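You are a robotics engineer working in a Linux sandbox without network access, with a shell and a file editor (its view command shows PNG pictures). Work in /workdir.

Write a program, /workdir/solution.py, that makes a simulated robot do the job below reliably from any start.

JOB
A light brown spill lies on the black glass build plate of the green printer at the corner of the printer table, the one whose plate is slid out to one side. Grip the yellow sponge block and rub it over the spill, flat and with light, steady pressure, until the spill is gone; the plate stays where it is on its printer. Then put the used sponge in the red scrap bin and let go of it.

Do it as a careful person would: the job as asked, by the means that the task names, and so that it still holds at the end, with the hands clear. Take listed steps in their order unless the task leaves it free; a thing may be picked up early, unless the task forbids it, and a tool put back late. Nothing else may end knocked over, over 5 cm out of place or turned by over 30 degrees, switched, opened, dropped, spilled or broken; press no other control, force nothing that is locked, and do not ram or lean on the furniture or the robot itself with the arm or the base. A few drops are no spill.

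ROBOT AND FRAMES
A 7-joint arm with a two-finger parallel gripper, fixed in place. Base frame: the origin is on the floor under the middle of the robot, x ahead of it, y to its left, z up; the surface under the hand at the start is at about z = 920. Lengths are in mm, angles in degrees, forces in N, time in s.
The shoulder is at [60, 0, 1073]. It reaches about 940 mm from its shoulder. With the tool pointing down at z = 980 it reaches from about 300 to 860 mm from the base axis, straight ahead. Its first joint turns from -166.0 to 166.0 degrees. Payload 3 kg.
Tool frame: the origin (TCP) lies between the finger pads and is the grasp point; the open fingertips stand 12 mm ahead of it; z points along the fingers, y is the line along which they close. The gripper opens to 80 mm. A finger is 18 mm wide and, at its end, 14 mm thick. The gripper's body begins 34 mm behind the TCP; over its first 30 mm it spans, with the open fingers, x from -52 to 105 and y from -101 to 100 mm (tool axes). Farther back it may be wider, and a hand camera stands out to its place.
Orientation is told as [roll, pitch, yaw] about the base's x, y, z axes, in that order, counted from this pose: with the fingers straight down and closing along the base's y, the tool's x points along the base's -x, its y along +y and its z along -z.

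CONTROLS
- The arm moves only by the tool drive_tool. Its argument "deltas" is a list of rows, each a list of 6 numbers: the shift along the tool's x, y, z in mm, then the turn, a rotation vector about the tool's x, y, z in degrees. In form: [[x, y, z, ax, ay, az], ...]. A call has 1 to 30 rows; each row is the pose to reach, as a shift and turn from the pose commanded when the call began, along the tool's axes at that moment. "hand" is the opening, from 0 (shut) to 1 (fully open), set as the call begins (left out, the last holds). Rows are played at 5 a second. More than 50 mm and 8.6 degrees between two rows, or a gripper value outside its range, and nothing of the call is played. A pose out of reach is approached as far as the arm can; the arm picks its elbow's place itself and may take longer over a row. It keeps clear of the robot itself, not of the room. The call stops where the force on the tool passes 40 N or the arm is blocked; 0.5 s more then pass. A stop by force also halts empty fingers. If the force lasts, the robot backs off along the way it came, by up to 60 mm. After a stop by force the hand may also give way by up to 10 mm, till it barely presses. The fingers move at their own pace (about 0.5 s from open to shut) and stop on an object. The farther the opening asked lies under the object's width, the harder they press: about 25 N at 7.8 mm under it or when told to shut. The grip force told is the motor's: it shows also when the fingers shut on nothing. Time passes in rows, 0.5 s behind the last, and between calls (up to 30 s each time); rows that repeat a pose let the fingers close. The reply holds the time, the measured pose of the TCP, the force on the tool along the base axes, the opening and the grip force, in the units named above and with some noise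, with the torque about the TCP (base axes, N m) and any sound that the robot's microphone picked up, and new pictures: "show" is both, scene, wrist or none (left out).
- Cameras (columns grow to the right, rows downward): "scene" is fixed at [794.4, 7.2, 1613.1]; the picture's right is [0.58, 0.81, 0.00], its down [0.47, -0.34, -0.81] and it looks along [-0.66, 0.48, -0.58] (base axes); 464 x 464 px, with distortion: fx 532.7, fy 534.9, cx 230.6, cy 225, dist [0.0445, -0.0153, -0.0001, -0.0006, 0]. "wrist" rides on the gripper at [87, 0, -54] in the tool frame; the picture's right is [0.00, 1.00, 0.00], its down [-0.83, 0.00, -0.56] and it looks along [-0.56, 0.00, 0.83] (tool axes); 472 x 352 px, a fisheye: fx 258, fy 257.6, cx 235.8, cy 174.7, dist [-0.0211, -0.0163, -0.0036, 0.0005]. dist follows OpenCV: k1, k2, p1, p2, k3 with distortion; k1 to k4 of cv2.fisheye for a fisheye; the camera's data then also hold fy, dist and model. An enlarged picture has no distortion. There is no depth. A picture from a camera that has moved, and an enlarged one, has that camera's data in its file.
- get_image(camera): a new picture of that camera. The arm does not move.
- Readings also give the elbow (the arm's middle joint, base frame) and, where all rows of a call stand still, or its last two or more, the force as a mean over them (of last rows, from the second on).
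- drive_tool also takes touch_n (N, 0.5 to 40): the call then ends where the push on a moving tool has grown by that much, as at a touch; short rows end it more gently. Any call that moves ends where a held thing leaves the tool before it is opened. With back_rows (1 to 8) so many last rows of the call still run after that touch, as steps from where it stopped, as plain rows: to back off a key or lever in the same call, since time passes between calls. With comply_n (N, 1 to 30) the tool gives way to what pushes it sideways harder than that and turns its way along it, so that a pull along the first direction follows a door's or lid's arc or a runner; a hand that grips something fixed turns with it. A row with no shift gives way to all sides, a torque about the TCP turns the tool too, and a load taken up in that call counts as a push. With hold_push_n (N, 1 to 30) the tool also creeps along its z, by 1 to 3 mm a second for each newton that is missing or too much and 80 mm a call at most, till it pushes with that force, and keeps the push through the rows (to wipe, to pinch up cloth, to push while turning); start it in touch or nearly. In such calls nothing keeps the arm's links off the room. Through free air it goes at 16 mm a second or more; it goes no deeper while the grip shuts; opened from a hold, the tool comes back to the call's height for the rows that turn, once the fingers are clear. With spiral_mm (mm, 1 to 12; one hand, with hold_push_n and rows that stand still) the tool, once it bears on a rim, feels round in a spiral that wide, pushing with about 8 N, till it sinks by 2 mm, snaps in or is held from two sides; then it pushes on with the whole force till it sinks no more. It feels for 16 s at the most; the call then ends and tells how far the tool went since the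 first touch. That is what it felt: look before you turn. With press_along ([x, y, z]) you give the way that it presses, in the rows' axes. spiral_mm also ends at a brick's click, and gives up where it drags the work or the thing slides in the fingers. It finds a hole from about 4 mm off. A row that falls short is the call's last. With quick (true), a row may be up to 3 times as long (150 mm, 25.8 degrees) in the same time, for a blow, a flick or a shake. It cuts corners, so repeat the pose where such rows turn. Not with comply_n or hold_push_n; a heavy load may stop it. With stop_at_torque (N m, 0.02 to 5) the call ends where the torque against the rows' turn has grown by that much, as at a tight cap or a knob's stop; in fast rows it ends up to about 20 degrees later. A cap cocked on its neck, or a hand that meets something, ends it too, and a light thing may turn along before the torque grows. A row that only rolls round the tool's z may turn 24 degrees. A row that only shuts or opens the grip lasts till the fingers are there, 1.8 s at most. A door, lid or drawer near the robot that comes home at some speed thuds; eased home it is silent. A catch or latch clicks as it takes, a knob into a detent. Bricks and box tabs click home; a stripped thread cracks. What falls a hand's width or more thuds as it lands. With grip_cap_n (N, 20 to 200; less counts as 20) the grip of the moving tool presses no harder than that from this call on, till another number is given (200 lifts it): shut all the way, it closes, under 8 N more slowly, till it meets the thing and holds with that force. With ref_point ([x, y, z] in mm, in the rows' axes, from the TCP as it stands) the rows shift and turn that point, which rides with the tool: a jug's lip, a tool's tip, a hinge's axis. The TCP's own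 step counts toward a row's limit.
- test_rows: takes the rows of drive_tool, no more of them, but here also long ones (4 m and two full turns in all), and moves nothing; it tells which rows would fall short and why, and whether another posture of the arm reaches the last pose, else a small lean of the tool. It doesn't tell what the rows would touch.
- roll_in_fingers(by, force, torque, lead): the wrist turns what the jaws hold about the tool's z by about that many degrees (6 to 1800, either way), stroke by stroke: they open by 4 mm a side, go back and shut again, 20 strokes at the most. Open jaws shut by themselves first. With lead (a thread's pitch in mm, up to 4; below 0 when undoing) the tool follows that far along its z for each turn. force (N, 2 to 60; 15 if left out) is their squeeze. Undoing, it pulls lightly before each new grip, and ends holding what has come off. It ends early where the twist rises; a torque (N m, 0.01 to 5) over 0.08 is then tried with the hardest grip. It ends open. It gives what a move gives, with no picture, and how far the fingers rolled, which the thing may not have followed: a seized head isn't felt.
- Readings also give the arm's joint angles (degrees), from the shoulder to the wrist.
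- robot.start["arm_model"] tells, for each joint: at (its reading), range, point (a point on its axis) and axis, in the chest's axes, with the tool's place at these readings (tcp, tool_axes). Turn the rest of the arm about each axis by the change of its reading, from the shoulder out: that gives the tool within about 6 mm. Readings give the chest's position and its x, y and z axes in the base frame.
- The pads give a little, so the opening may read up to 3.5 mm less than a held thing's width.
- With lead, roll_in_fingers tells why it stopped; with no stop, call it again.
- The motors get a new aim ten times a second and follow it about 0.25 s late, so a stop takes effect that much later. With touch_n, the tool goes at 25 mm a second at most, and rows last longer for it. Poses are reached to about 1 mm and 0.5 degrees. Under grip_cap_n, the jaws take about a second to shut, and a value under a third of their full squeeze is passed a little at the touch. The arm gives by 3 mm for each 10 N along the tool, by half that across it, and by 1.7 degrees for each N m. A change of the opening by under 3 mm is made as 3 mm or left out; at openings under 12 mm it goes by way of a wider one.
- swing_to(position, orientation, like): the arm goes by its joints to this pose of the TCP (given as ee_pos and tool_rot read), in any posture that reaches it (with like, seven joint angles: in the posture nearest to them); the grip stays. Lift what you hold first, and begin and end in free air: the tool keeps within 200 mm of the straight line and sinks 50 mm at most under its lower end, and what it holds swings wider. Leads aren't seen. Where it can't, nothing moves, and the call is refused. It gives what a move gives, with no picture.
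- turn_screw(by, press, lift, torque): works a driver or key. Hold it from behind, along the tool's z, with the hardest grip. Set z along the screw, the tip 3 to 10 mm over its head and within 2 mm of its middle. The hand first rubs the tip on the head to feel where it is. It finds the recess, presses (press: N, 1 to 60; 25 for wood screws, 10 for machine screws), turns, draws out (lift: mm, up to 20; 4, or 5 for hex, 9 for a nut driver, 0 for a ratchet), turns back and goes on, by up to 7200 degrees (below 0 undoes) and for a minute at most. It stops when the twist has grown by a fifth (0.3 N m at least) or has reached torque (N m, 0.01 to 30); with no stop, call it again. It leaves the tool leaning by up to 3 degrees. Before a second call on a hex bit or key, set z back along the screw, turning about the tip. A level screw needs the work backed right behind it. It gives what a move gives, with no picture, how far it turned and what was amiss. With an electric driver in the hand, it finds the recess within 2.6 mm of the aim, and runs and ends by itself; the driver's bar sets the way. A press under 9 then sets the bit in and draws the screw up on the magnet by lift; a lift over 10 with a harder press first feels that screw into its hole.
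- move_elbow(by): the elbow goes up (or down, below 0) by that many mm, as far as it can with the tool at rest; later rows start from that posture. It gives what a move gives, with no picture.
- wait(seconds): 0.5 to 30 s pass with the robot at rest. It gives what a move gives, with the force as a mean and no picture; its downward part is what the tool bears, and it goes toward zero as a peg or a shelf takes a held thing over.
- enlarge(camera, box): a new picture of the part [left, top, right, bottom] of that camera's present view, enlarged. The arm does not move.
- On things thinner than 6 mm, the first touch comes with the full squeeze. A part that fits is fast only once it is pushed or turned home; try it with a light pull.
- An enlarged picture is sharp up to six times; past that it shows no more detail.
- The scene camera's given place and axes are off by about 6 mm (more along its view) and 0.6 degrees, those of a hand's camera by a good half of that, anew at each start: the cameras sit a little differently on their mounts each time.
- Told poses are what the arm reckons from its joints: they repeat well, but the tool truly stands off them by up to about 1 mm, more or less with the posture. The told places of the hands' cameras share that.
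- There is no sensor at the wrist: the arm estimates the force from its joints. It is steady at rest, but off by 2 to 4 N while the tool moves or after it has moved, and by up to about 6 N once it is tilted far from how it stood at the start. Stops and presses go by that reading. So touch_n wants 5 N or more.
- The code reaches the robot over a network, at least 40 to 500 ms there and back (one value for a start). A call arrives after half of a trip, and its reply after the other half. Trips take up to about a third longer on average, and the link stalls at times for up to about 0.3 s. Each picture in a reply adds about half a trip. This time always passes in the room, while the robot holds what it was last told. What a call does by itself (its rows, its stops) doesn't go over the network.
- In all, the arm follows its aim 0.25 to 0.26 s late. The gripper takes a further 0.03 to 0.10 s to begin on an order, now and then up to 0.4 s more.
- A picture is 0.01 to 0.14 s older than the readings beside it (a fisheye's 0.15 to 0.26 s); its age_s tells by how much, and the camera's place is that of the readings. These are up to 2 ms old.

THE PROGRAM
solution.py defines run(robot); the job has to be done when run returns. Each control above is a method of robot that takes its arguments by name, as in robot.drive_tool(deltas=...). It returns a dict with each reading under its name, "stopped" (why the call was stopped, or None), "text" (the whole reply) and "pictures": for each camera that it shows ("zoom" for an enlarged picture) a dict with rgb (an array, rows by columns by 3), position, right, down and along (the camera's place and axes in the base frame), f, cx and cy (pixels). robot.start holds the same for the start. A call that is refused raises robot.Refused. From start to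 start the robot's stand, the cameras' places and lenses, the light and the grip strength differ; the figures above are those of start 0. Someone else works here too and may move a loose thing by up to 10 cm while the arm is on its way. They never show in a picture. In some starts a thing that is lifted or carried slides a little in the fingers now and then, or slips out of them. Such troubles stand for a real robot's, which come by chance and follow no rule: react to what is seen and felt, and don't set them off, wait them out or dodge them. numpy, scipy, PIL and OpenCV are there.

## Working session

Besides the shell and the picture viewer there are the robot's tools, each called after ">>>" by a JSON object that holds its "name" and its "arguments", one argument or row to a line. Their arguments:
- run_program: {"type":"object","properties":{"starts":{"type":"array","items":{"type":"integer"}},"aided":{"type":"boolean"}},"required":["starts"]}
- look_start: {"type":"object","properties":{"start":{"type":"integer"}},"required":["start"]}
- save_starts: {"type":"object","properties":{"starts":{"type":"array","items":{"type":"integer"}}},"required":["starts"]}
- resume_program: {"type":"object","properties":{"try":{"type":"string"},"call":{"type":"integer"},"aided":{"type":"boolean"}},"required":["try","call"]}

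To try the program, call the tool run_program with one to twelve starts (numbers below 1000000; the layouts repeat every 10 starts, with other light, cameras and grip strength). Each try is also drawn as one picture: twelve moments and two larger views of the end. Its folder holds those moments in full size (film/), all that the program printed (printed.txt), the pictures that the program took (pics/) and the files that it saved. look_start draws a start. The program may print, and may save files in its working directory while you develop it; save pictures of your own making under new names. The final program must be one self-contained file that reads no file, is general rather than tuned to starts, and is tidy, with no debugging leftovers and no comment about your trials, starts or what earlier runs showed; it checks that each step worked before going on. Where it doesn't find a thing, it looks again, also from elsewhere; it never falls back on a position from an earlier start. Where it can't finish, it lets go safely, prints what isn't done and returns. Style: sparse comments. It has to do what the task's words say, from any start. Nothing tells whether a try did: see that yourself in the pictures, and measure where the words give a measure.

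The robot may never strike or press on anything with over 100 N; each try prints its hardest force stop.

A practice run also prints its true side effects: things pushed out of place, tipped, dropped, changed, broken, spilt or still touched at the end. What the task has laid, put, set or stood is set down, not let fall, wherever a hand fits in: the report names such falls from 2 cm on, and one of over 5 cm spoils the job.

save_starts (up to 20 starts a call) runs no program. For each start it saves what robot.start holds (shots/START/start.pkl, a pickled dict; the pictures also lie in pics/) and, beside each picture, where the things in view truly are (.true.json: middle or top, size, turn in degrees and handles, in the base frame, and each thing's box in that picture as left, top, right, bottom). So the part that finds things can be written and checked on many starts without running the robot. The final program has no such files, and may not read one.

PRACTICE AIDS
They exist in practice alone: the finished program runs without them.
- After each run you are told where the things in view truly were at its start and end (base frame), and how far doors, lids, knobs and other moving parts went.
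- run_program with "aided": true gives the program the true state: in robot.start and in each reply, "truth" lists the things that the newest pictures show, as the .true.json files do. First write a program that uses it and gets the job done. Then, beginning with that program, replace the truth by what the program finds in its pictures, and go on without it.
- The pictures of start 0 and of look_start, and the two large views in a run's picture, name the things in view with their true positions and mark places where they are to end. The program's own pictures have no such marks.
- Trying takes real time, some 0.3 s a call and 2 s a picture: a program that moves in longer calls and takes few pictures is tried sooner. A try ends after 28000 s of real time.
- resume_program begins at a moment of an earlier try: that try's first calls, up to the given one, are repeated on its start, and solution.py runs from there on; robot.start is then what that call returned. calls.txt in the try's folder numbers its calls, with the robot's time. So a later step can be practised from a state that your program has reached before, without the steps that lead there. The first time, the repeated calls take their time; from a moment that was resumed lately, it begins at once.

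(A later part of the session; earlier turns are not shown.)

View /tmp/scene0.png

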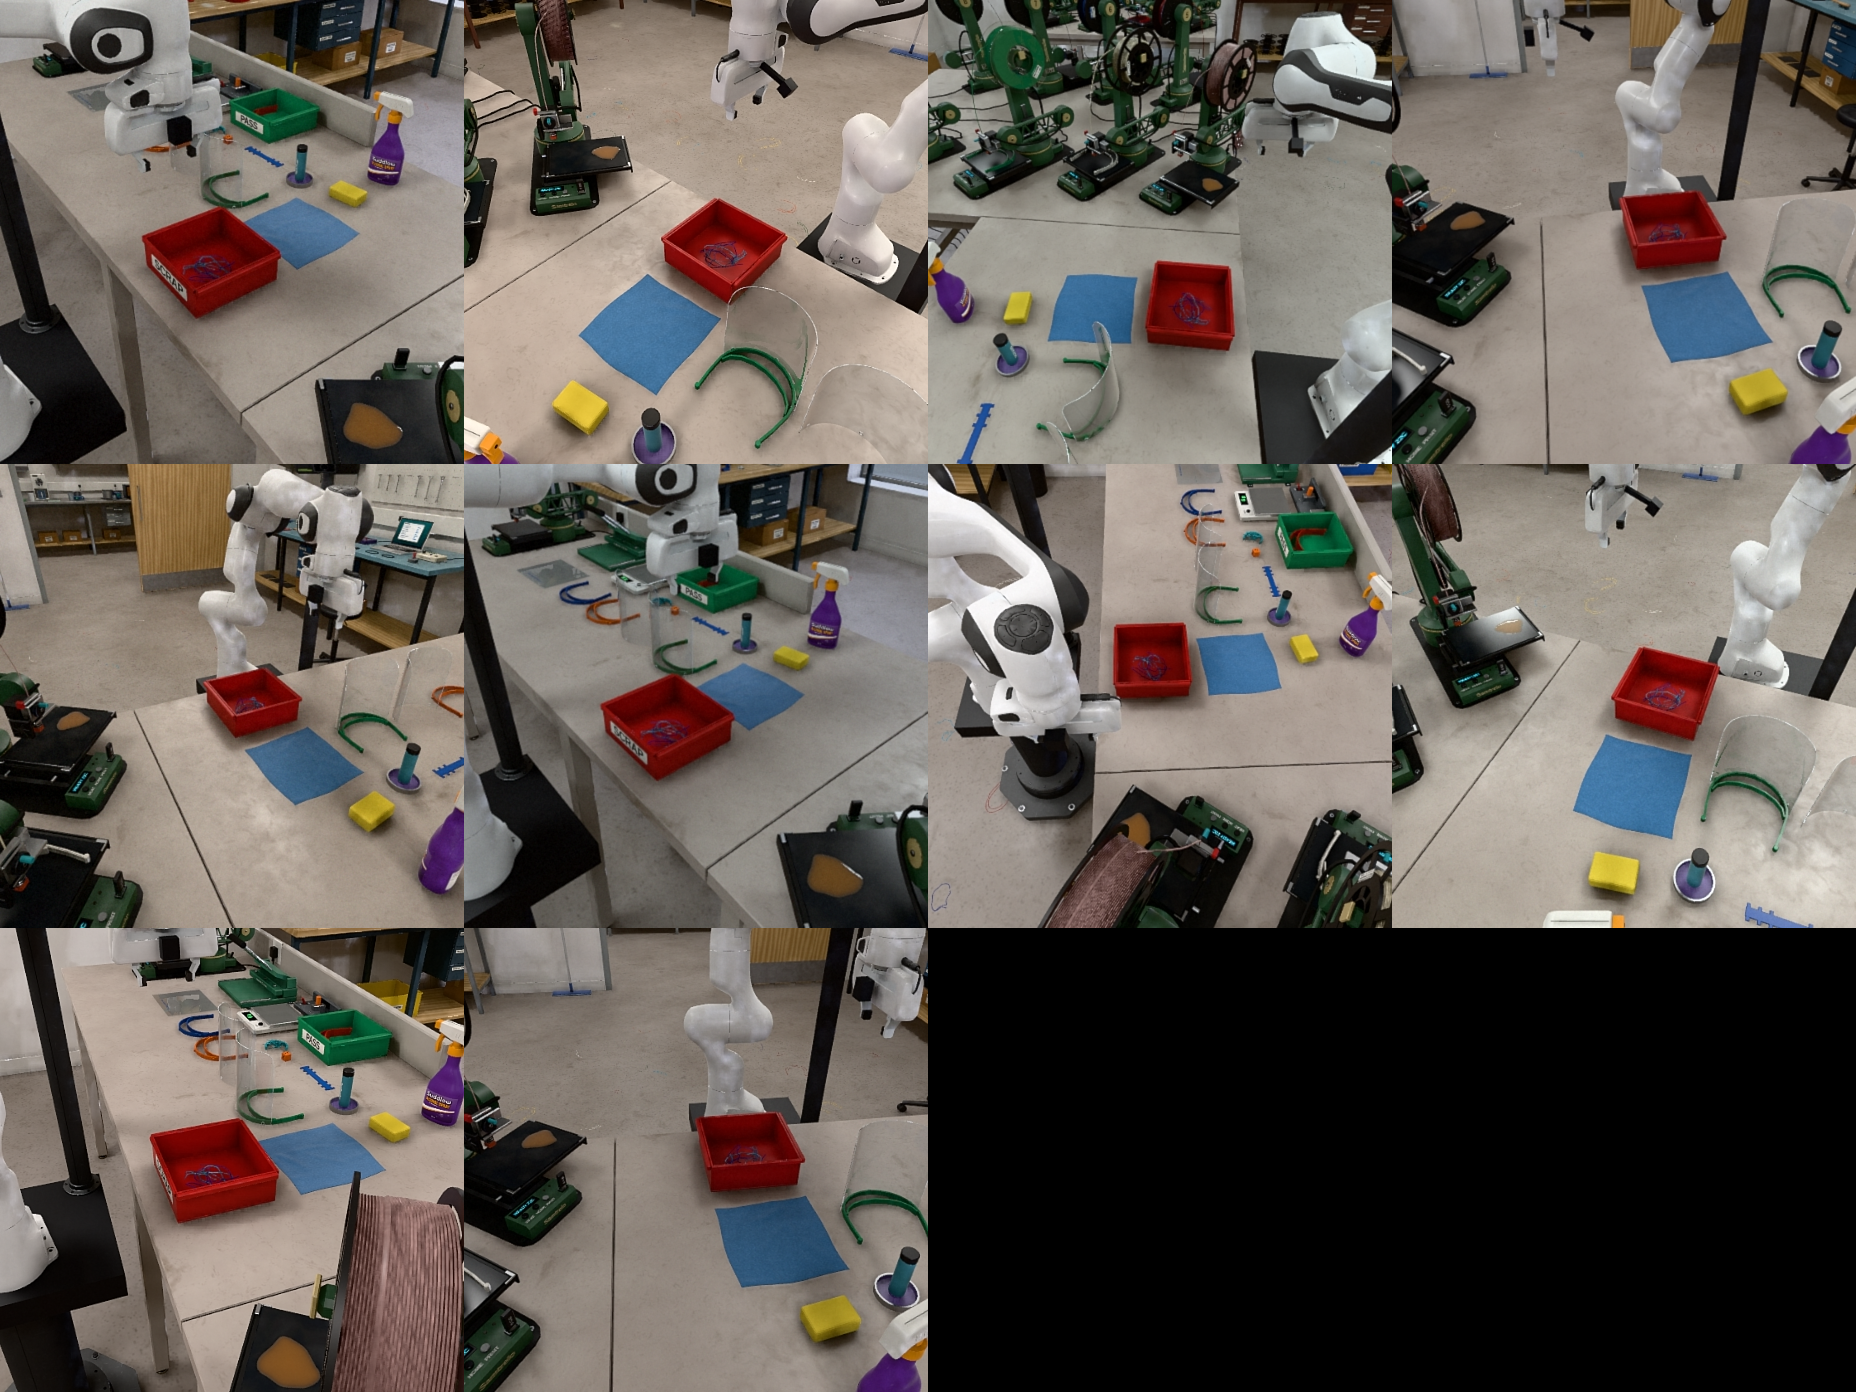

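View /tmp/wrist0.png

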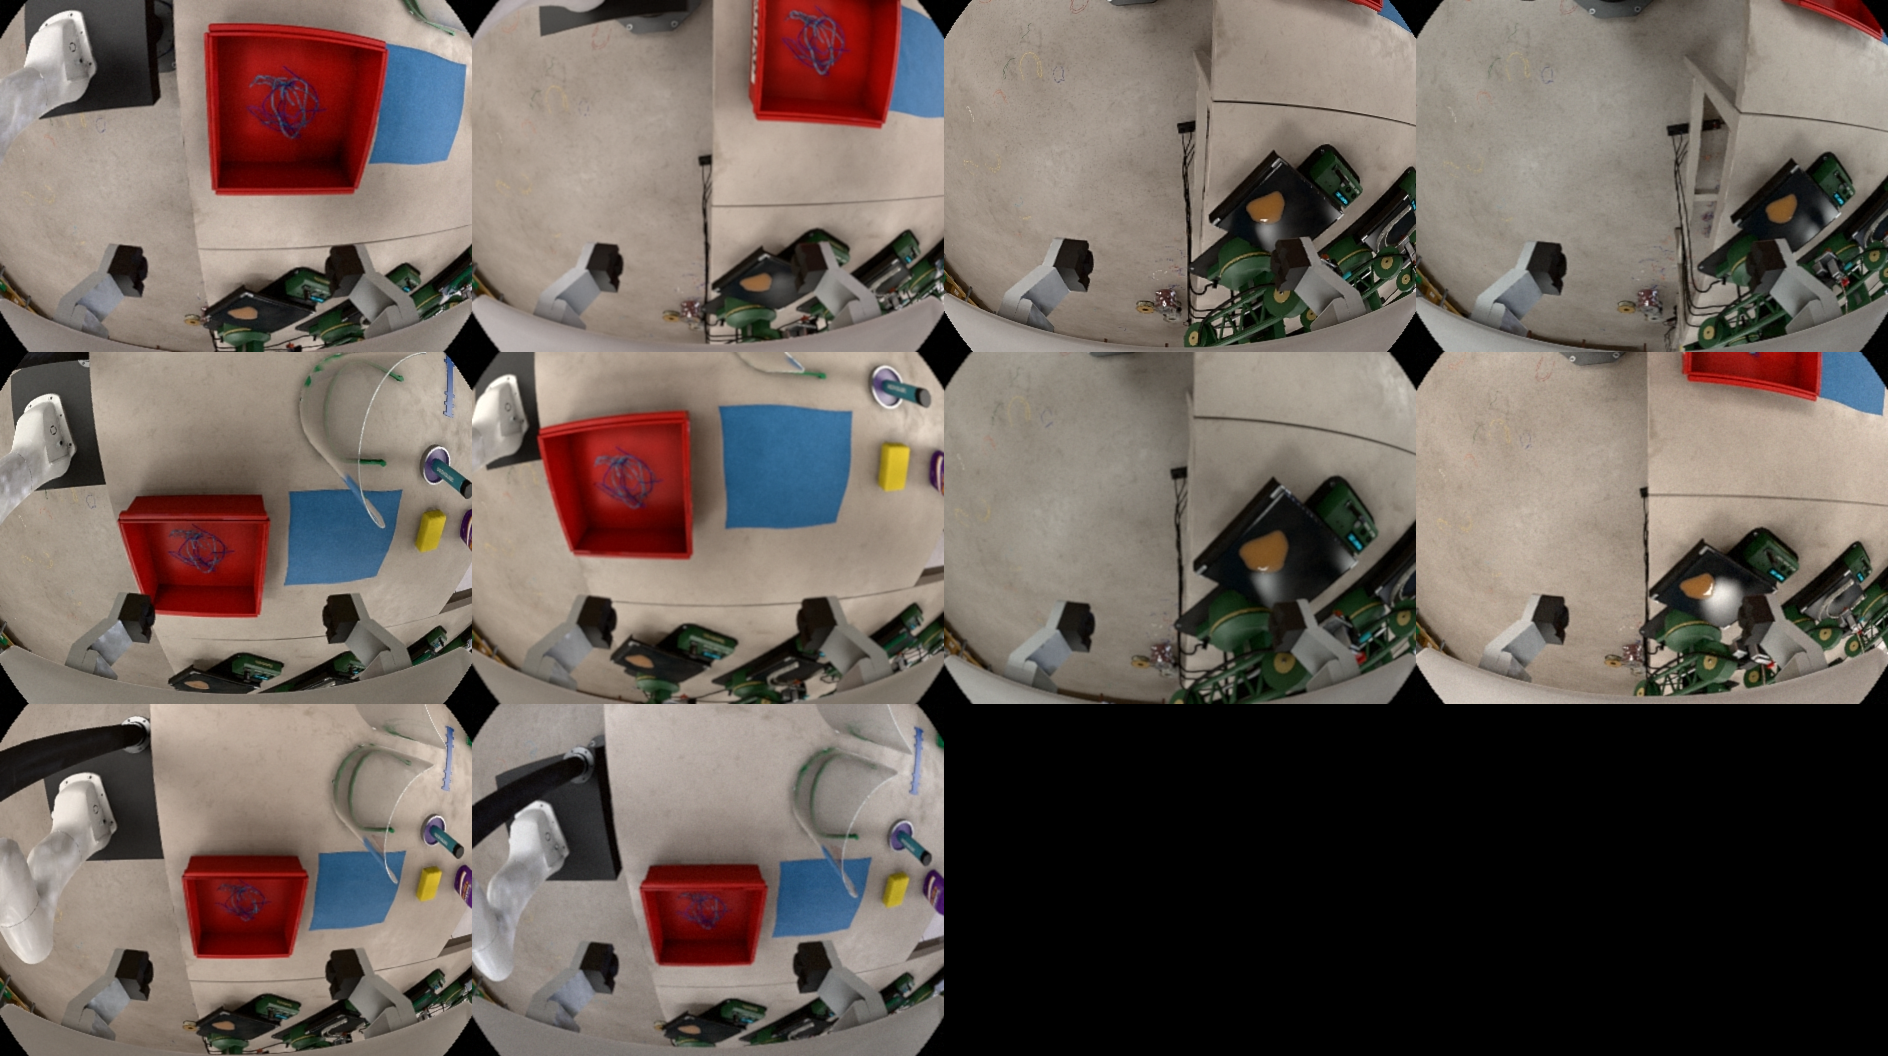

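```bash
cd /workdir; python3 -c "
import pickle, json
for i in range(20):
    d=pickle.load(open(f'shots/{i}/start.pkl','rb'))
    print(i,d['ee_pos'],d['tool_rot'],d['joint angles'],d['chest position'],d['pictures']['scene']['position'],d['pictures']['scene']['f'],d['pictures']['wrist']['f'])
    seen={}
    for c in ['scene','wrist']:
        for t in json.load(open(f'shots/{i}/pics/000_{c}.true.json'))['things']:
            t.pop('box',None); t.pop('own_corners',None)
            seen[t['name']+('top' if 'top' in t else '')]=t
    for k,t in seen.items():
        if i<10 or k=='sponge': print('    ',t)
"
```

```text
0 [82.7, 392.0, 1193.1] [0.0, 0.0, -0.1] [67.4, -31.6, 15.2, 130.4, 8.0, 80.3, 79.1] [0.1, -0.1, 1073.0] [ 794.4    7.2 1613.1] 532.7 258.0
     {'name': 'sponge', 'centre': [60.0, 890.0, 934.0], 'corners': [[93.0, 920.0, 940.0], [18.0, 906.0, 937.0], [27.0, 860.0, 937.0], [102.0, 874.0, 940.0]], 'top_z': 948.0}
     {'name': 'scrap bin', 'top': [100.0, 460.0, 924.0], 'size': [174.0, 174.0], 'yaw': 0.0}
     {'name': 'scrap bin', 'centre': [100.0, 460.0, 955.0], 'size': [208.0, 190.0, 70.0], 'yaw': 0.0, 'tilt': 0, 'foot_top_z': [920.0, 990.0]}
     {'name': 'filament tangle', 'centre': [101.0, 455.0, 931.0], 'size': [105.0, 84.0, 15.0], 'yaw': 47.0, 'tilt': 0, 'foot_top_z': [924.0, 939.0]}
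     {'name': 'curved visor', 'centre': [-133.0, 628.0, 1010.0], 'size': [158.0, 60.0, 180.0], 'yaw': -4.0, 'tilt': 0, 'foot_top_z': [920.0, 1100.0], 'handles': [[-135.0, 598.0, 1085.0]]}
     {'name': 'microfibre cloth', 'centre': [92.0, 703.0, 921.0], 'corners': [[182.0, 806.0, 921.0], [-15.0, 791.0, 921.0], [-1.0, 593.0, 921.0], [196.0, 608.0, 921.0]], 'top_z': 922.0, 'lies_open': 1.0}
     {'name': 'headband', 'centre': [-130.0, 669.0, 926.0], 'size': [152.0, 135.0, 12.0], 'yaw': -4.0, 'tilt': 0, 'foot_top_z': [920.0, 932.0]}
1 [279.9, 257.8, 1215.1] [0.0, 0.0, 0.0] [44.7, -39.8, 3.3, 134.0, 2.2, 85.7, 47.1] [-0.2, -0.1, 1073.1] [-180.6  961.9 1621. ] 422.4 258.0
     {'name': 'sponge', 'centre': [160.0, 840.0, 934.0], 'corners': [[193.0, 870.0, 940.0], [118.0, 856.0, 937.0], [127.0, 810.0, 937.0], [202.0, 824.0, 940.0]], 'top_z': 948.0}
     {'name': 'scrap bin', 'top': [200.0, 410.0, 924.0], 'size': [174.0, 174.0], 'yaw': 0.0}
     {'name': 'scrap bin', 'centre': [200.0, 410.0, 955.0], 'size': [208.0, 190.0, 70.0], 'yaw': 0.0, 'tilt': 0, 'foot_top_z': [920.0, 990.0]}
     {'name': 'filament tangle', 'centre': [201.0, 405.0, 931.0], 'size': [105.0, 84.0, 15.0], 'yaw': 47.0, 'tilt': 0, 'foot_top_z': [924.0, 939.0]}
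2 [411.9, 216.3, 1240.4] [0.0, 0.0, 0.0] [27.3, -26.0, 3.3, 120.1, 1.4, 85.8, 30.2] [-0.1, 0.1, 1072.9] [-359.2  427.9 1683.8] 347.0 258.0
     {'name': 'sponge', 'centre': [110.0, 840.0, 934.0], 'corners': [[143.0, 870.0, 940.0], [68.0, 856.0, 937.0], [77.0, 810.0, 937.0], [152.0, 824.0, 940.0]], 'top_z': 948.0}
     {'name': 'scrap bin', 'top': [150.0, 410.0, 924.0], 'size': [174.0, 174.0], 'yaw': 0.0}
     {'name': 'filament spool', 'centre': [775.0, 329.0, 1280.0], 'size': [200.0, 200.0, 66.0], 'yaw': 145.0, 'tilt': 90, 'foot_top_z': [1139.0, 1421.0]}
     {'name': 'printer one feed wheel', 'centre': [656.0, 480.0, 1108.0], 'handles': [[646.0, 486.0, 1118.0]], 'moves': 'turns', 'axis': [0.82, -0.57, 0.0], 'pivot': [662.0, 476.0, 1107.0], 'now': -0.0, 'shut_open': [0.0, 360.0]}
     {'name': 'glass build plate', 'centre': [636.0, 402.0, 988.0], 'size': [200.0, 156.0, 4.0], 'yaw': -125.0, 'tilt': 0, 'foot_top_z': [986.0, 990.0]}
     {'name': 'printer one idler lever', 'centre': [674.0, 482.0, 1130.0], 'handles': [[683.0, 495.0, 1134.0]], 'moves': 'turns', 'axis': [0.82, -0.57, 0.0], 'pivot': [657.0, 457.0, 1129.0], 'now': -0.0, 'shut_open': [0.0, 50.0]}
     {'name': 'printer one bed', 'centre': [636.0, 402.0, 981.0], 'handles': [[699.0, 492.0, 978.0]], 'moves': 'slides', 'axis': [-0.57, -0.82, 0.0], 'now': 75.0, 'shut_open': [0.0, 75.0]}
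     {'name': 'printer one arm', 'centre': [766.0, 356.0, 1105.0], 'moves': 'slides', 'axis': [0.82, -0.57, 0.0], 'now': -0.0, 'shut_open': [0.0, 62.0]}
     {'name': 'memory stick', 'centre': [547.0, 497.0, 977.0], 'size': [18.0, 9.0, 41.0], 'yaw': -125.0, 'tilt': 0, 'foot_top_z': [956.0, 997.0]}
     {'name': 'printer one lift carriage', 'centre': [794.0, 357.0, 1106.0], 'moves': 'slides', 'axis': [0.0, 0.0, 1.0], 'now': 40.0, 'shut_open': [0.0, 40.0]}
     {'name': 'scrap bin', 'centre': [150.0, 410.0, 955.0], 'size': [208.0, 190.0, 70.0], 'yaw': 0.0, 'tilt': 0, 'foot_top_z': [920.0, 990.0]}
     {'name': 'filament tangle', 'centre': [151.0, 405.0, 931.0], 'size': [105.0, 84.0, 15.0], 'yaw': 47.0, 'tilt': 0, 'foot_top_z': [924.0, 939.0]}
3 [340.9, 168.2, 1256.6] [0.0, 0.0, 0.0] [22.8, -40.5, 5.3, 128.2, 3.4, 92.2, 26.9] [-0.0, -0.1, 1073.0] [ 353.  1288.7 1574.9] 449.9 258.0
     {'name': 'sponge', 'centre': [60.0, 890.0, 934.0], 'corners': [[93.0, 920.0, 940.0], [18.0, 906.0, 937.0], [27.0, 860.0, 937.0], [102.0, 874.0, 940.0]], 'top_z': 948.0}
     {'name': 'scrap bin', 'top': [100.0, 460.0, 924.0], 'size': [174.0, 174.0], 'yaw': 0.0}
     {'name': 'filament spool', 'centre': [725.0, 379.0, 1280.0], 'size': [200.0, 200.0, 66.0], 'yaw': 145.0, 'tilt': 90, 'foot_top_z': [1139.0, 1421.0]}
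4 [28.4, 469.9, 1191.3] [0.0, 0.0, 0.0] [41.1, -24.2, 44.1, 118.1, 16.8, 80.2, 79.6] [0.1, 0.0, 1073.0] [ 647.  1195.2 1521.2] 381.9 258.0
     {'name': 'sponge', 'centre': [160.0, 840.0, 934.0], 'corners': [[193.0, 870.0, 940.0], [118.0, 856.0, 937.0], [127.0, 810.0, 937.0], [202.0, 824.0, 940.0]], 'top_z': 948.0}
     {'name': 'scrap bin', 'top': [200.0, 410.0, 924.0], 'size': [174.0, 174.0], 'yaw': 0.0}
     {'name': 'curved visor', 'centre': [-208.0, 598.0, 1010.0], 'size': [158.0, 60.0, 180.0], 'yaw': 3.0, 'tilt': 0, 'foot_top_z': [920.0, 1100.0], 'handles': [[-206.0, 568.0, 1085.0]]}
     {'name': 'headband', 'centre': [-30.0, 619.0, 926.0], 'size': [152.0, 135.0, 12.0], 'yaw': -4.0, 'tilt': 0, 'foot_top_z': [920.0, 932.0]}
     {'name': 'scrap bin', 'centre': [200.0, 410.0, 955.0], 'size': [208.0, 190.0, 70.0], 'yaw': 0.0, 'tilt': 0, 'foot_top_z': [920.0, 990.0]}
     {'name': 'filament tangle', 'centre': [201.0, 405.0, 931.0], 'size': [105.0, 84.0, 15.0], 'yaw': 47.0, 'tilt': 0, 'foot_top_z': [924.0, 939.0]}
     {'name': 'microfibre cloth', 'centre': [192.0, 653.0, 921.0], 'corners': [[282.0, 756.0, 921.0], [85.0, 741.0, 921.0], [99.0, 543.0, 921.0], [296.0, 558.0, 921.0]], 'top_z': 922.0, 'lies_open': 1.0}
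     {'name': 'bed glue dauber', 'centre': [30.0, 800.0, 972.0], 'size': [27.0, 26.0, 98.0], 'yaw': 0.0, 'tilt': 0, 'foot_top_z': [923.0, 1021.0]}
     {'name': 'glue dish', 'centre': [30.0, 800.0, 926.0], 'size': [70.0, 70.0, 12.0], 'yaw': 0.0, 'tilt': 0, 'foot_top_z': [920.0, 932.0]}
5 [91.3, 529.9, 1215.7] [0.0, 0.0, 0.0] [73.4, -5.8, 12.5, 103.9, 1.3, 81.8, 85.6] [0.0, -0.0, 1073.1] [ 815.9  -60.7 1590.6] 496.2 258.0
     {'name': 'sponge', 'centre': [110.0, 840.0, 934.0], 'corners': [[143.0, 870.0, 940.0], [68.0, 856.0, 937.0], [77.0, 810.0, 937.0], [152.0, 824.0, 940.0]], 'top_z': 948.0}
     {'name': 'scrap bin', 'top': [150.0, 410.0, 924.0], 'size': [174.0, 174.0], 'yaw': 0.0}
     {'name': 'curved visor', 'centre': [-258.0, 598.0, 1010.0], 'size': [158.0, 60.0, 180.0], 'yaw': 3.0, 'tilt': 0, 'foot_top_z': [920.0, 1100.0], 'handles': [[-256.0, 568.0, 1085.0]]}
     {'name': 'scrap bin', 'centre': [150.0, 410.0, 955.0], 'size': [208.0, 190.0, 70.0], 'yaw': 0.0, 'tilt': 0, 'foot_top_z': [920.0, 990.0]}
     {'name': 'filament tangle', 'centre': [151.0, 405.0, 931.0], 'size': [105.0, 84.0, 15.0], 'yaw': 47.0, 'tilt': 0, 'foot_top_z': [924.0, 939.0]}
     {'name': 'microfibre cloth', 'centre': [142.0, 653.0, 921.0], 'corners': [[232.0, 756.0, 921.0], [35.0, 741.0, 921.0], [49.0, 543.0, 921.0], [246.0, 558.0, 921.0]], 'top_z': 922.0, 'lies_open': 1.0}
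     {'name': 'headband', 'centre': [-80.0, 619.0, 926.0], 'size': [152.0, 135.0, 12.0], 'yaw': -4.0, 'tilt': 0, 'foot_top_z': [920.0, 932.0]}
     {'name': 'bed glue dauber', 'centre': [-20.0, 800.0, 972.0], 'size': [27.0, 26.0, 98.0], 'yaw': 0.0, 'tilt': 0, 'foot_top_z': [923.0, 1021.0]}
     {'name': 'glue dish', 'centre': [-20.0, 800.0, 926.0], 'size': [70.0, 70.0, 12.0], 'yaw': 0.0, 'tilt': 0, 'foot_top_z': [920.0, 932.0]}
6 [434.6, 297.6, 1183.2] [0.0, 0.0, 0.0] [36.4, -15.0, 1.8, 118.5, 0.5, 76.5, 38.1] [0.0, -0.1, 1073.1] [ 781.4  443.5 1838. ] 412.6 258.0
     {'name': 'sponge', 'centre': [60.0, 890.0, 934.0], 'corners': [[93.0, 920.0, 940.0], [18.0, 906.0, 937.0], [27.0, 860.0, 937.0], [102.0, 874.0, 940.0]], 'top_z': 948.0}
     {'name': 'scrap bin', 'top': [100.0, 460.0, 924.0], 'size': [174.0, 174.0], 'yaw': 0.0}
     {'name': 'glass build plate', 'centre': [586.0, 452.0, 988.0], 'size': [200.0, 156.0, 4.0], 'yaw': -125.0, 'tilt': 0, 'foot_top_z': [986.0, 990.0]}
     {'name': 'printer one bed', 'centre': [586.0, 452.0, 981.0], 'handles': [[649.0, 542.0, 978.0]], 'moves': 'slides', 'axis': [-0.57, -0.82, 0.0], 'now': 75.0, 'shut_open': [0.0, 75.0]}
     {'name': 'printer one feed wheel', 'centre': [606.0, 530.0, 1108.0], 'handles': [[596.0, 536.0, 1118.0]], 'moves': 'turns', 'axis': [0.82, -0.57, 0.0], 'pivot': [612.0, 526.0, 1107.0], 'now': -0.0, 'shut_open': [0.0, 360.0]}
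     {'name': 'printer one idler lever', 'centre': [624.0, 532.0, 1130.0], 'handles': [[633.0, 545.0, 1134.0]], 'moves': 'turns', 'axis': [0.82, -0.57, 0.0], 'pivot': [607.0, 507.0, 1129.0], 'now': -0.0, 'shut_open': [0.0, 50.0]}
     {'name': 'printer one arm', 'centre': [716.0, 406.0, 1105.0], 'moves': 'slides', 'axis': [0.82, -0.57, 0.0], 'now': -0.0, 'shut_open': [0.0, 62.0]}
     {'name': 'filament spool', 'centre': [725.0, 379.0, 1280.0], 'size': [200.0, 200.0, 66.0], 'yaw': 145.0, 'tilt': 90, 'foot_top_z': [1139.0, 1421.0]}
     {'name': 'memory stick', 'centre': [497.0, 547.0, 977.0], 'size': [18.0, 9.0, 41.0], 'yaw': -125.0, 'tilt': 0, 'foot_top_z': [956.0, 997.0]}
     {'name': 'printer one lift carriage', 'centre': [744.0, 407.0, 1106.0], 'moves': 'slides', 'axis': [0.0, 0.0, 1.0], 'now': 40.0, 'shut_open': [0.0, 40.0]}
     {'name': 'printer one print button', 'centre': [528.0, 575.0, 960.0], 'handles': [[528.0, 575.0, 963.0]], 'moves': 'slides', 'axis': [0.0, 0.0, -1.0], 'now': -0.0, 'shut_open': [0.0, 3.0]}
     {'name': 'printer one home button', 'centre': [544.0, 598.0, 960.0], 'handles': [[544.0, 598.0, 963.0]], 'moves': 'slides', 'axis': [0.0, 0.0, -1.0], 'now': -0.0, 'shut_open': [0.0, 3.0]}
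     {'name': 'printer one heat button', 'centre': [560.0, 621.0, 960.0], 'handles': [[560.0, 621.0, 963.0]], 'moves': 'slides', 'axis': [0.0, 0.0, -1.0], 'now': -0.0, 'shut_open': [0.0, 3.0]}
     {'name': 'printer one power switch', 'centre': [813.0, 348.0, 973.0], 'handles': [[815.0, 347.0, 978.0]], 'moves': 'turns', 'axis': [0.57, 0.82, 0.0], 'pivot': [809.0, 351.0, 962.0], 'now': 50.0, 'shut_open': [0.0, 50.0]}
     {'name': 'scrap bin', 'centre': [100.0, 460.0, 955.0], 'size': [208.0, 190.0, 70.0], 'yaw': 0.0, 'tilt': 0, 'foot_top_z': [920.0, 990.0]}
     {'name': 'filament tangle', 'centre': [101.0, 455.0, 931.0], 'size': [105.0, 84.0, 15.0], 'yaw': 47.0, 'tilt': 0, 'foot_top_z': [924.0, 939.0]}
7 [386.8, 273.6, 1256.3] [0.0, 0.0, 0.2] [36.4, -23.2, 2.8, 115.4, 1.1, 87.8, 38.7] [-0.0, 0.2, 1073.1] [  46.2 1100.2 1652.3] 420.1 258.0
     {'name': 'sponge', 'centre': [160.0, 840.0, 934.0], 'corners': [[193.0, 870.0, 940.0], [118.0, 856.0, 937.0], [127.0, 810.0, 937.0], [202.0, 824.0, 940.0]], 'top_z': 948.0}
     {'name': 'scrap bin', 'top': [200.0, 410.0, 924.0], 'size': [174.0, 174.0], 'yaw': 0.0}
     {'name': 'scrap bin', 'centre': [200.0, 410.0, 955.0], 'size': [208.0, 190.0, 70.0], 'yaw': 0.0, 'tilt': 0, 'foot_top_z': [920.0, 990.0]}
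     {'name': 'filament tangle', 'centre': [201.0, 405.0, 931.0], 'size': [105.0, 84.0, 15.0], 'yaw': 47.0, 'tilt': 0, 'foot_top_z': [924.0, 939.0]}
     {'name': 'printer one feed wheel', 'centre': [706.0, 480.0, 1108.0], 'handles': [[696.0, 486.0, 1118.0]], 'moves': 'turns', 'axis': [0.82, -0.57, 0.0], 'pivot': [712.0, 476.0, 1107.0], 'now': -0.0, 'shut_open': [0.0, 360.0]}
     {'name': 'memory stick', 'centre': [597.0, 497.0, 977.0], 'size': [18.0, 9.0, 41.0], 'yaw': -125.0, 'tilt': 0, 'foot_top_z': [956.0, 997.0]}
     {'name': 'printer one idler lever', 'centre': [724.0, 482.0, 1130.0], 'handles': [[733.0, 495.0, 1134.0]], 'moves': 'turns', 'axis': [0.82, -0.57, 0.0], 'pivot': [707.0, 457.0, 1129.0], 'now': -0.0, 'shut_open': [0.0, 50.0]}
     {'name': 'glass build plate', 'centre': [686.0, 402.0, 988.0], 'size': [200.0, 156.0, 4.0], 'yaw': -125.0, 'tilt': 0, 'foot_top_z': [986.0, 990.0]}
     {'name': 'printer one bed', 'centre': [686.0, 402.0, 981.0], 'handles': [[749.0, 492.0, 978.0]], 'moves': 'slides', 'axis': [-0.57, -0.82, 0.0], 'now': 75.0, 'shut_open': [0.0, 75.0]}
     {'name': 'filament spool', 'centre': [825.0, 329.0, 1280.0], 'size': [200.0, 200.0, 66.0], 'yaw': 145.0, 'tilt': 90, 'foot_top_z': [1139.0, 1421.0]}
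8 [-72.9, 396.0, 1257.4] [0.0, 0.0, 0.1] [83.7, -26.5, 18.8, 116.4, 8.3, 88.8, 100.5] [-0.1, 0.1, 1073.1] [ 955.4  158.6 1576.7] 537.7 258.0
     {'name': 'sponge', 'centre': [110.0, 840.0, 934.0], 'corners': [[143.0, 870.0, 940.0], [68.0, 856.0, 937.0], [77.0, 810.0, 937.0], [152.0, 824.0, 940.0]], 'top_z': 948.0}
     {'name': 'scrap bin', 'top': [150.0, 410.0, 924.0], 'size': [174.0, 174.0], 'yaw': 0.0}
     {'name': 'curved visor', 'centre': [-258.0, 598.0, 1010.0], 'size': [158.0, 60.0, 180.0], 'yaw': 3.0, 'tilt': 0, 'foot_top_z': [920.0, 1100.0], 'handles': [[-256.0, 568.0, 1085.0]]}
     {'name': 'scrap bin', 'centre': [150.0, 410.0, 955.0], 'size': [208.0, 190.0, 70.0], 'yaw': 0.0, 'tilt': 0, 'foot_top_z': [920.0, 990.0]}
     {'name': 'headband', 'centre': [-80.0, 619.0, 926.0], 'size': [152.0, 135.0, 12.0], 'yaw': -4.0, 'tilt': 0, 'foot_top_z': [920.0, 932.0]}
     {'name': 'filament tangle', 'centre': [151.0, 405.0, 931.0], 'size': [105.0, 84.0, 15.0], 'yaw': 47.0, 'tilt': 0, 'foot_top_z': [924.0, 939.0]}
9 [-138.5, 464.9, 1242.3] [0.0, 0.0, 0.1] [83.8, -11.0, 26.2, 104.3, 4.8, 85.5, 109.1] [0.0, 0.1, 1073.0] [ 327.9 1306.7 1578.1] 471.7 258.0
     {'name': 'sponge', 'centre': [60.0, 890.0, 934.0], 'corners': [[93.0, 920.0, 940.0], [18.0, 906.0, 937.0], [27.0, 860.0, 937.0], [102.0, 874.0, 940.0]], 'top_z': 948.0}
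     {'name': 'scrap bin', 'top': [100.0, 460.0, 924.0], 'size': [174.0, 174.0], 'yaw': 0.0}
     {'name': 'curved visor', 'centre': [-308.0, 648.0, 1010.0], 'size': [158.0, 60.0, 180.0], 'yaw': 3.0, 'tilt': 0, 'foot_top_z': [920.0, 1100.0], 'handles': [[-306.0, 618.0, 1085.0]]}
     {'name': 'headband', 'centre': [-130.0, 669.0, 926.0], 'size': [152.0, 135.0, 12.0], 'yaw': -4.0, 'tilt': 0, 'foot_top_z': [920.0, 932.0]}
     {'name': 'scrap bin', 'centre': [100.0, 460.0, 955.0], 'size': [208.0, 190.0, 70.0], 'yaw': 0.0, 'tilt': 0, 'foot_top_z': [920.0, 990.0]}
     {'name': 'filament tangle', 'centre': [101.0, 455.0, 931.0], 'size': [105.0, 84.0, 15.0], 'yaw': 47.0, 'tilt': 0, 'foot_top_z': [924.0, 939.0]}
10 [-46.3, 453.6, 1210.7] [0.0, 0.0, 0.0] [74.4, -19.1, 24.4, 116.4, 7.9, 81.2, 96.4] [-0.1, 0.1, 1073.2] [ 688.7  -41.3 2118.8] 615.6 258.0
     {'name': 'sponge', 'centre': [60.0, 890.0, 934.0], 'corners': [[93.0, 920.0, 940.0], [18.0, 906.0, 937.0], [27.0, 860.0, 937.0], [102.0, 874.0, 940.0]], 'top_z': 948.0}
11 [228.4, 511.0, 1191.6] [0.0, 0.0, 0.0] [71.3, -4.5, 0.4, 106.0, 0.0, 78.5, 71.8] [0.1, -0.2, 1073.1] [ 975.2  649.7 1706.4] 366.8 258.0
     {'name': 'sponge', 'centre': [160.0, 840.0, 934.0], 'corners': [[193.0, 870.0, 940.0], [118.0, 856.0, 937.0], [127.0, 810.0, 937.0], [202.0, 824.0, 940.0]], 'top_z': 948.0}
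12 [-4.2, 445.1, 1268.6] [0.2, 0.1, 0.1] [46.6, -26.3, 39.3, 109.1, 16.4, 91.6, 83.3] [0.2, -0.1, 1073.0] [ 926.  -270.3 1852.7] 632.4 258.0
     {'name': 'sponge', 'centre': [110.0, 840.0, 934.0], 'corners': [[143.0, 870.0, 940.0], [68.0, 856.0, 937.0], [77.0, 810.0, 937.0], [152.0, 824.0, 940.0]], 'top_z': 948.0}
13 [274.5, 392.7, 1273.2] [0.1, 0.0, -0.1] [58.7, -19.0, 2.1, 109.1, 0.8, 89.8, 60.8] [0.1, -0.1, 1073.1] [  39.3 1208.7 1641.3] 427.6 258.0
     {'name': 'sponge', 'centre': [60.0, 890.0, 934.0], 'corners': [[93.0, 920.0, 940.0], [18.0, 906.0, 937.0], [27.0, 860.0, 937.0], [102.0, 874.0, 940.0]], 'top_z': 948.0}
14 [72.5, 450.3, 1265.0] [0.0, 0.0, 0.0] [63.1, -20.3, 20.3, 110.0, 6.9, 89.1, 82.2] [-0.0, -0.0, 1073.2] [ 862.5  190.6 1758.6] 488.7 258.0
     {'name': 'sponge', 'centre': [160.0, 840.0, 934.0], 'corners': [[193.0, 870.0, 940.0], [118.0, 856.0, 937.0], [127.0, 810.0, 937.0], [202.0, 824.0, 940.0]], 'top_z': 948.0}
15 [373.2, 266.3, 1237.2] [0.0, 0.0, 0.0] [36.0, -26.4, 3.4, 121.0, 1.5, 85.3, 38.9] [0.0, 0.1, 1073.1] [-318.7  391.6 1723.2] 356.3 258.0
     {'name': 'sponge', 'centre': [110.0, 840.0, 934.0], 'corners': [[143.0, 870.0, 940.0], [68.0, 856.0, 937.0], [77.0, 810.0, 937.0], [152.0, 824.0, 940.0]], 'top_z': 948.0}
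16 [396.1, 393.6, 1213.8] [0.0, 0.0, 0.0] [48.0, -8.1, 1.4, 106.8, 0.2, 81.3, 49.4] [-0.0, 0.0, 1072.9] [ 281.3 1385.  2011.3] 632.4 258.0
     {'name': 'sponge', 'centre': [60.0, 890.0, 934.0], 'corners': [[93.0, 920.0, 940.0], [18.0, 906.0, 937.0], [27.0, 860.0, 937.0], [102.0, 874.0, 940.0]], 'top_z': 948.0}
17 [273.1, 399.7, 1265.6] [0.0, 0.0, 0.0] [59.3, -18.3, 2.1, 109.6, 0.7, 88.7, 61.4] [0.1, 0.1, 1073.0] [ 446.5 1218.3 1586.5] 444.4 258.0
     {'name': 'sponge', 'centre': [160.0, 840.0, 934.0], 'corners': [[193.0, 870.0, 940.0], [118.0, 856.0, 937.0], [127.0, 810.0, 937.0], [202.0, 824.0, 940.0]], 'top_z': 948.0}
18 [-92.9, 517.3, 1213.7] [0.0, 0.0, 0.1] [21.7, -20.4, 73.0, 101.7, 19.6, 84.8, 91.7] [-0.1, 0.1, 1073.0] [ 672.3  883.3 1798.2] 355.8 258.0
     {'name': 'sponge', 'centre': [110.0, 840.0, 934.0], 'corners': [[143.0, 870.0, 940.0], [68.0, 856.0, 937.0], [77.0, 810.0, 937.0], [152.0, 824.0, 940.0]], 'top_z': 948.0}
19 [193.9, 470.9, 1180.7] [0.0, 0.0, 0.0] [72.7, -13.1, 1.3, 116.9, 0.3, 76.1, 73.9] [-0.1, 0.0, 1073.1] [ 466.6 1264.8 1579.9] 408.8 258.0
     {'name': 'sponge', 'centre': [60.0, 890.0, 934.0], 'corners': [[93.0, 920.0, 940.0], [18.0, 906.0, 937.0], [27.0, 860.0, 937.0], [102.0, 874.0, 940.0]], 'top_z': 948.0}
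```

View /tmp/scene1.png

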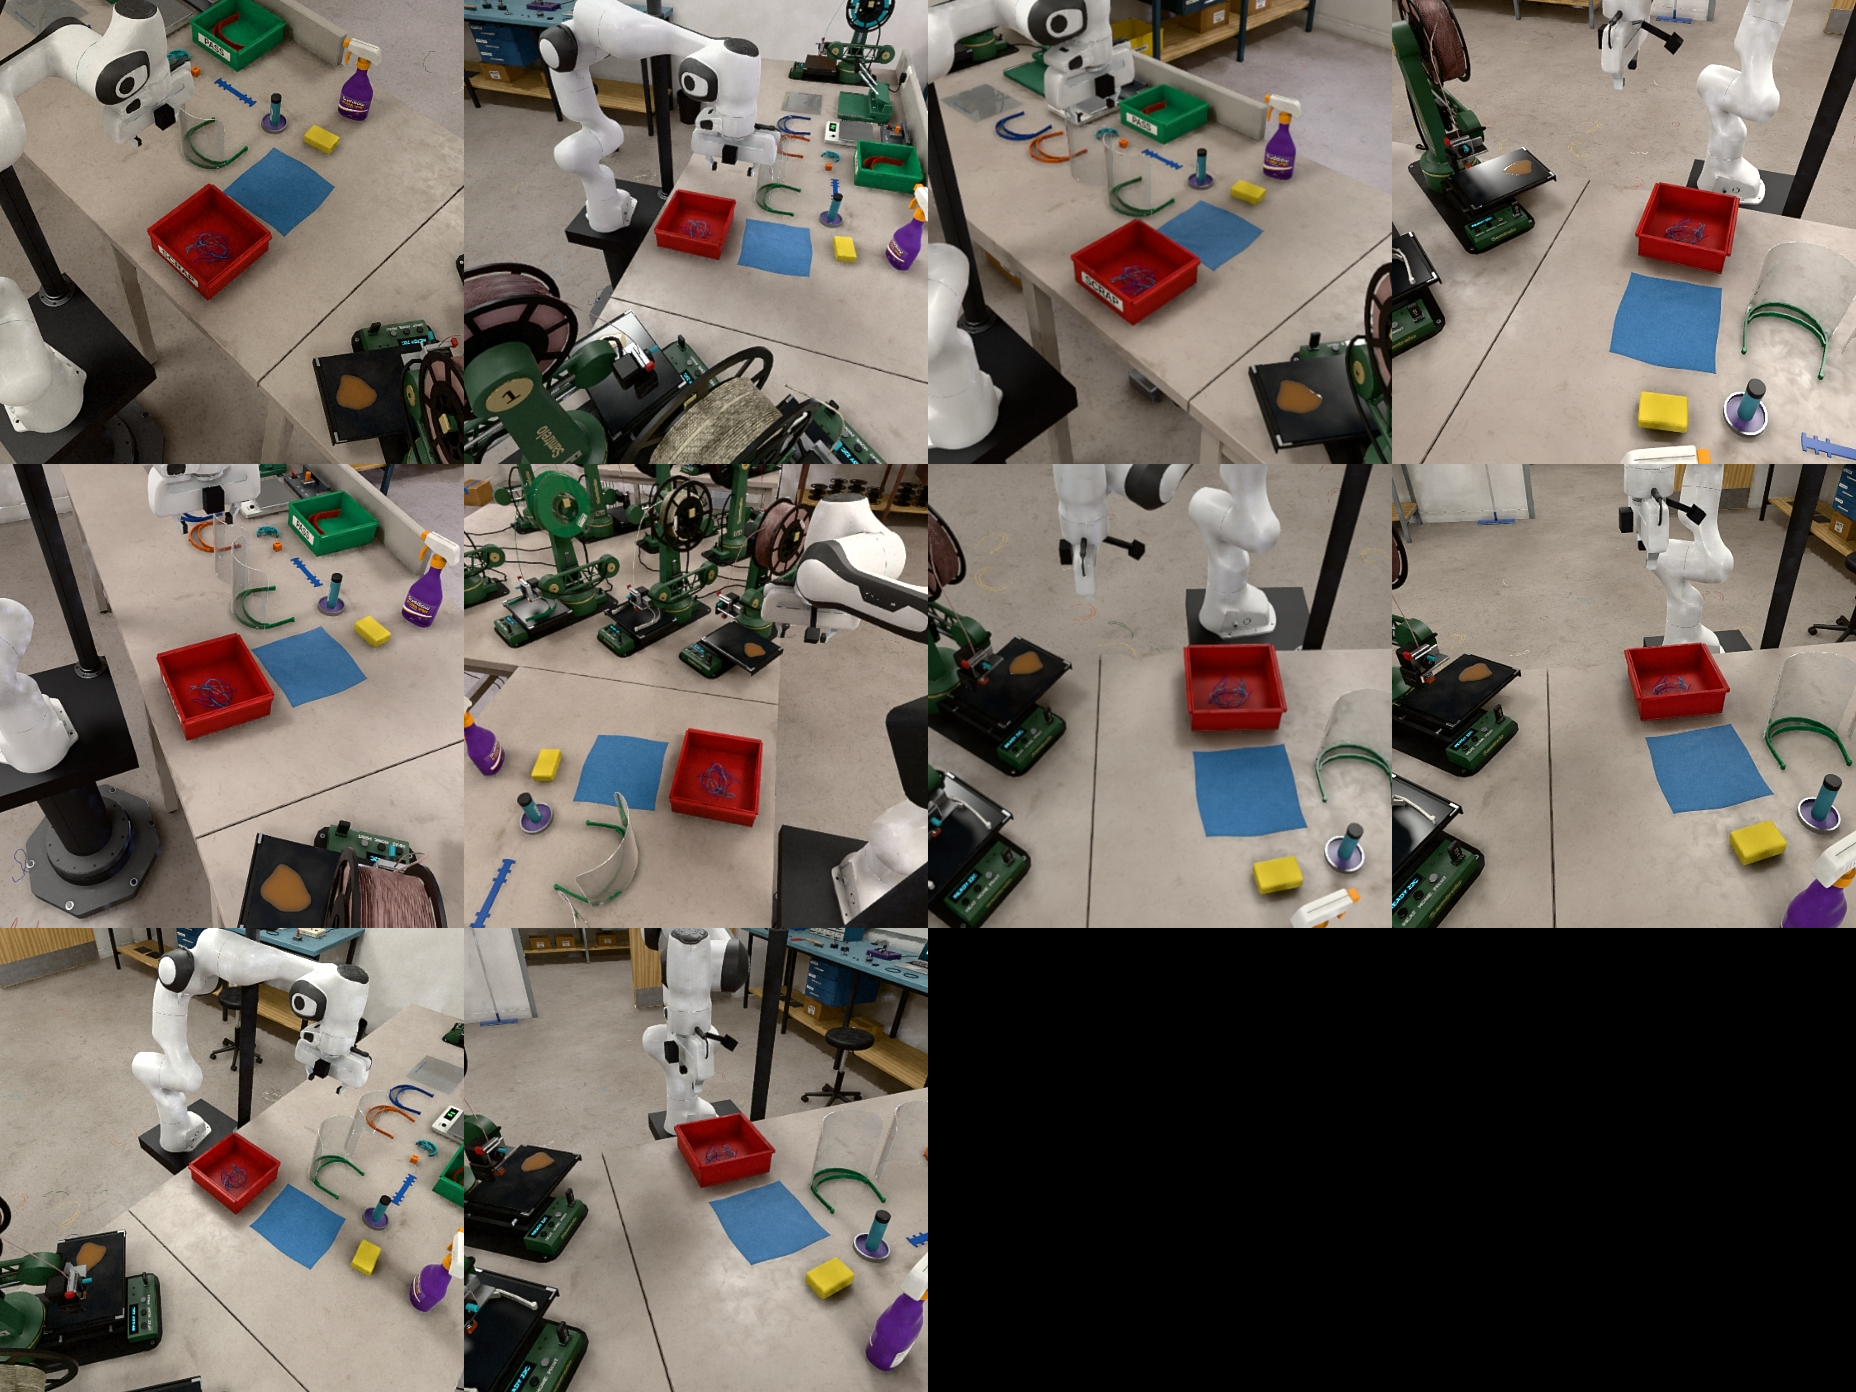

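```bash
mkdir -p /workdir/dev; cd /workdir; cat > dev/lib.py <<'EOF'
import pickle
import numpy as np
import cv2
from scipy.spatial.transform import Rotation as Rot

DOWN = np.diag([-1.0, 1.0, -1.0])
UP = np.array([0.0, 0.0, 1.0])

def unit(v):
    v = np.asarray(v, float)
    return v / np.linalg.norm(v)

def heading(deg):
    return np.array([np.cos(np.radians(deg)), np.sin(np.radians(deg)), 0.0])

def tool_axes(yaw, lean=0.0, roll=0.0):
    return Rot.from_euler("xyz", [roll, -lean, yaw], degrees=True).as_matrix() @ DOWN

def rays(pic, px):
    px = np.asarray(px, float).reshape(-1, 1, 2)
    K = np.array([[pic["f"], 0, pic["cx"]], [0, pic.get("fy", pic["f"]), pic["cy"]], [0, 0, 1.0]])
    dist = np.asarray(pic.get("dist", np.zeros(5)), float)
    if pic.get("model") == "fisheye":
        n = cv2.fisheye.undistortPoints(px, K, dist[:4])
    else:
        n = cv2.undistortPoints(px, K, dist)
    n = n.reshape(-1, 2)
    d = n[:, :1] * np.array(pic["right"]) + n[:, 1:] * np.array(pic["down"]) + np.array(pic["along"])
    return d / np.linalg.norm(d, axis=1, keepdims=True)

def on_level(pic, px, z):
    d = rays(pic, px)
    o = np.array(pic["position"])
    return o + d * ((z - o[2]) / d[:, 2:])

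def project(pic, pts):
    q = (np.asarray(pts, float).reshape(-1, 3) - pic["position"]) @ np.array([pic["right"], pic["down"], pic["along"]]).T
    k = np.asarray(pic.get("dist", np.zeros(5)), float)
    r = np.maximum(np.hypot(q[:, 0], q[:, 1]), 1e-9)
    if pic.get("model") == "fisheye":
        t = np.arctan2(r, q[:, 2])
        s = t * (1 + k[0] * t**2 + k[1] * t**4 + k[2] * t**6 + k[3] * t**8)
        s[t > 1.3] = 50
    else:
        t = r / np.maximum(q[:, 2], 1e-6)
        s = t * (1 + k[0] * t**2 + k[1] * t**4)
        s[t > 1.3] = 50
    return np.c_[pic["cx"] + pic["f"] * s * q[:, 0] / r, pic["cy"] + pic.get("fy", pic["f"]) * s * q[:, 1] / r]

class Arm:
    def __init__(self, robot):
        self.robot = robot
        self.log = []
        self.take(robot.start)
    def take(self, r):
        self.last = r
        self.p = np.array(r["ee_pos"], float)
        self.R = Rot.from_euler("xyz", r["tool_rot"], degrees=True).as_matrix() @ DOWN
        return r
    def rows(self, poses, step=40.0, turn=7.5):
        out = []
        p0, R0 = self.p, self.R
        for p, R in poses:
            p = np.asarray(p, float)
            w = Rot.from_matrix(R0.T @ R).as_rotvec()
            n = max(1, int(np.ceil(max(np.linalg.norm(p - p0) / step, np.degrees(np.linalg.norm(w)) / turn))))
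            for i in range(1, n + 1):
                out.append((p0 + (p - p0) * i / n, R0 @ Rot.from_rotvec(w * i / n).as_matrix()))
            p0, R0 = p, R
        return out
    def deltas(self, poses):
        return [[*map(float, self.R.T @ (p - self.p)), *map(float, Rot.from_matrix(self.R.T @ R).as_rotvec(degrees=True))] for p, R in poses]
    def go(self, *poses, step=40.0, turn=7.5, **kw):
        rows = self.rows(poses, step, turn)
        while rows:
            part, rows = rows[:30], rows[30:]
            r = self.take(self.robot.drive_tool(deltas=self.deltas(part), **kw))
            print("go", np.round(part[-1][0], 1), "|", r["text"].replace("\n", "; "))
            if r["stopped"]:
                break
        return r
    def test(self, *poses):
        r = self.robot.test_rows(deltas=self.deltas(poses))
        print("test", np.round(poses[-1][0]), r["text"])
        return r
    def snap(self, cam="wrist"):
        r = self.robot.get_image(camera=cam)
        return r["pictures"][cam]
EOF
cat > dev/e1.py <<'EOF'

def run(robot):
    a = Arm(robot)
    s = np.array([60, 890, 940.0])
    for lean in (20, 25, 30, 35, 45):
        a.test(([60, 700, 1150], tool_axes(60, 20)), (s, tool_axes(100, lean)))
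    a.go(([120, 600, 1230], tool_axes(60, 0)), ([120, 740, 1150], tool_axes(90, 10)), show="both")
    a.go(([70, 820, 1060], tool_axes(100, 30)), show="both")
    r = robot.get_image(camera="wrist")
    print(r.keys())
    px = project(r["pictures"]["wrist"], [s])[0]
    r = robot.enlarge(camera="wrist", box=[int(px[0]-70), int(px[1]-70), int(px[0]+70), int(px[1]+70)])
    print(r["text"], {k: v for k, v in r["pictures"]["zoom"].items() if k != "rgb"}, r["pictures"]["zoom"]["rgb"].shape)
    a.go(([120, 740, 1200], tool_axes(80, 10)), ([330, 560, 1230], tool_axes(0, 0)), show="wrist")
    a.go(([380, 480, 1150], tool_axes(-20, 20)), show="wrist")
    a.go(([400, 300, 1200], tool_axes(30, 10)), show="wrist")
    a.go(([480, 290, 1150], tool_axes(55, 20)), show="both")
    a.go(([540, 380, 1100], tool_axes(55, 10)), show="both")
    a.go(([480, 290, 1150], tool_axes(55, 20)), ([600, 150, 1200], tool_axes(90, 30)), show="wrist")
    a.go(([430, 400, 1300], tool_axes(0, 20)), show="wrist")
EOF
cat dev/lib.py dev/e1.py > solution.py
```

```text
(no output)
```

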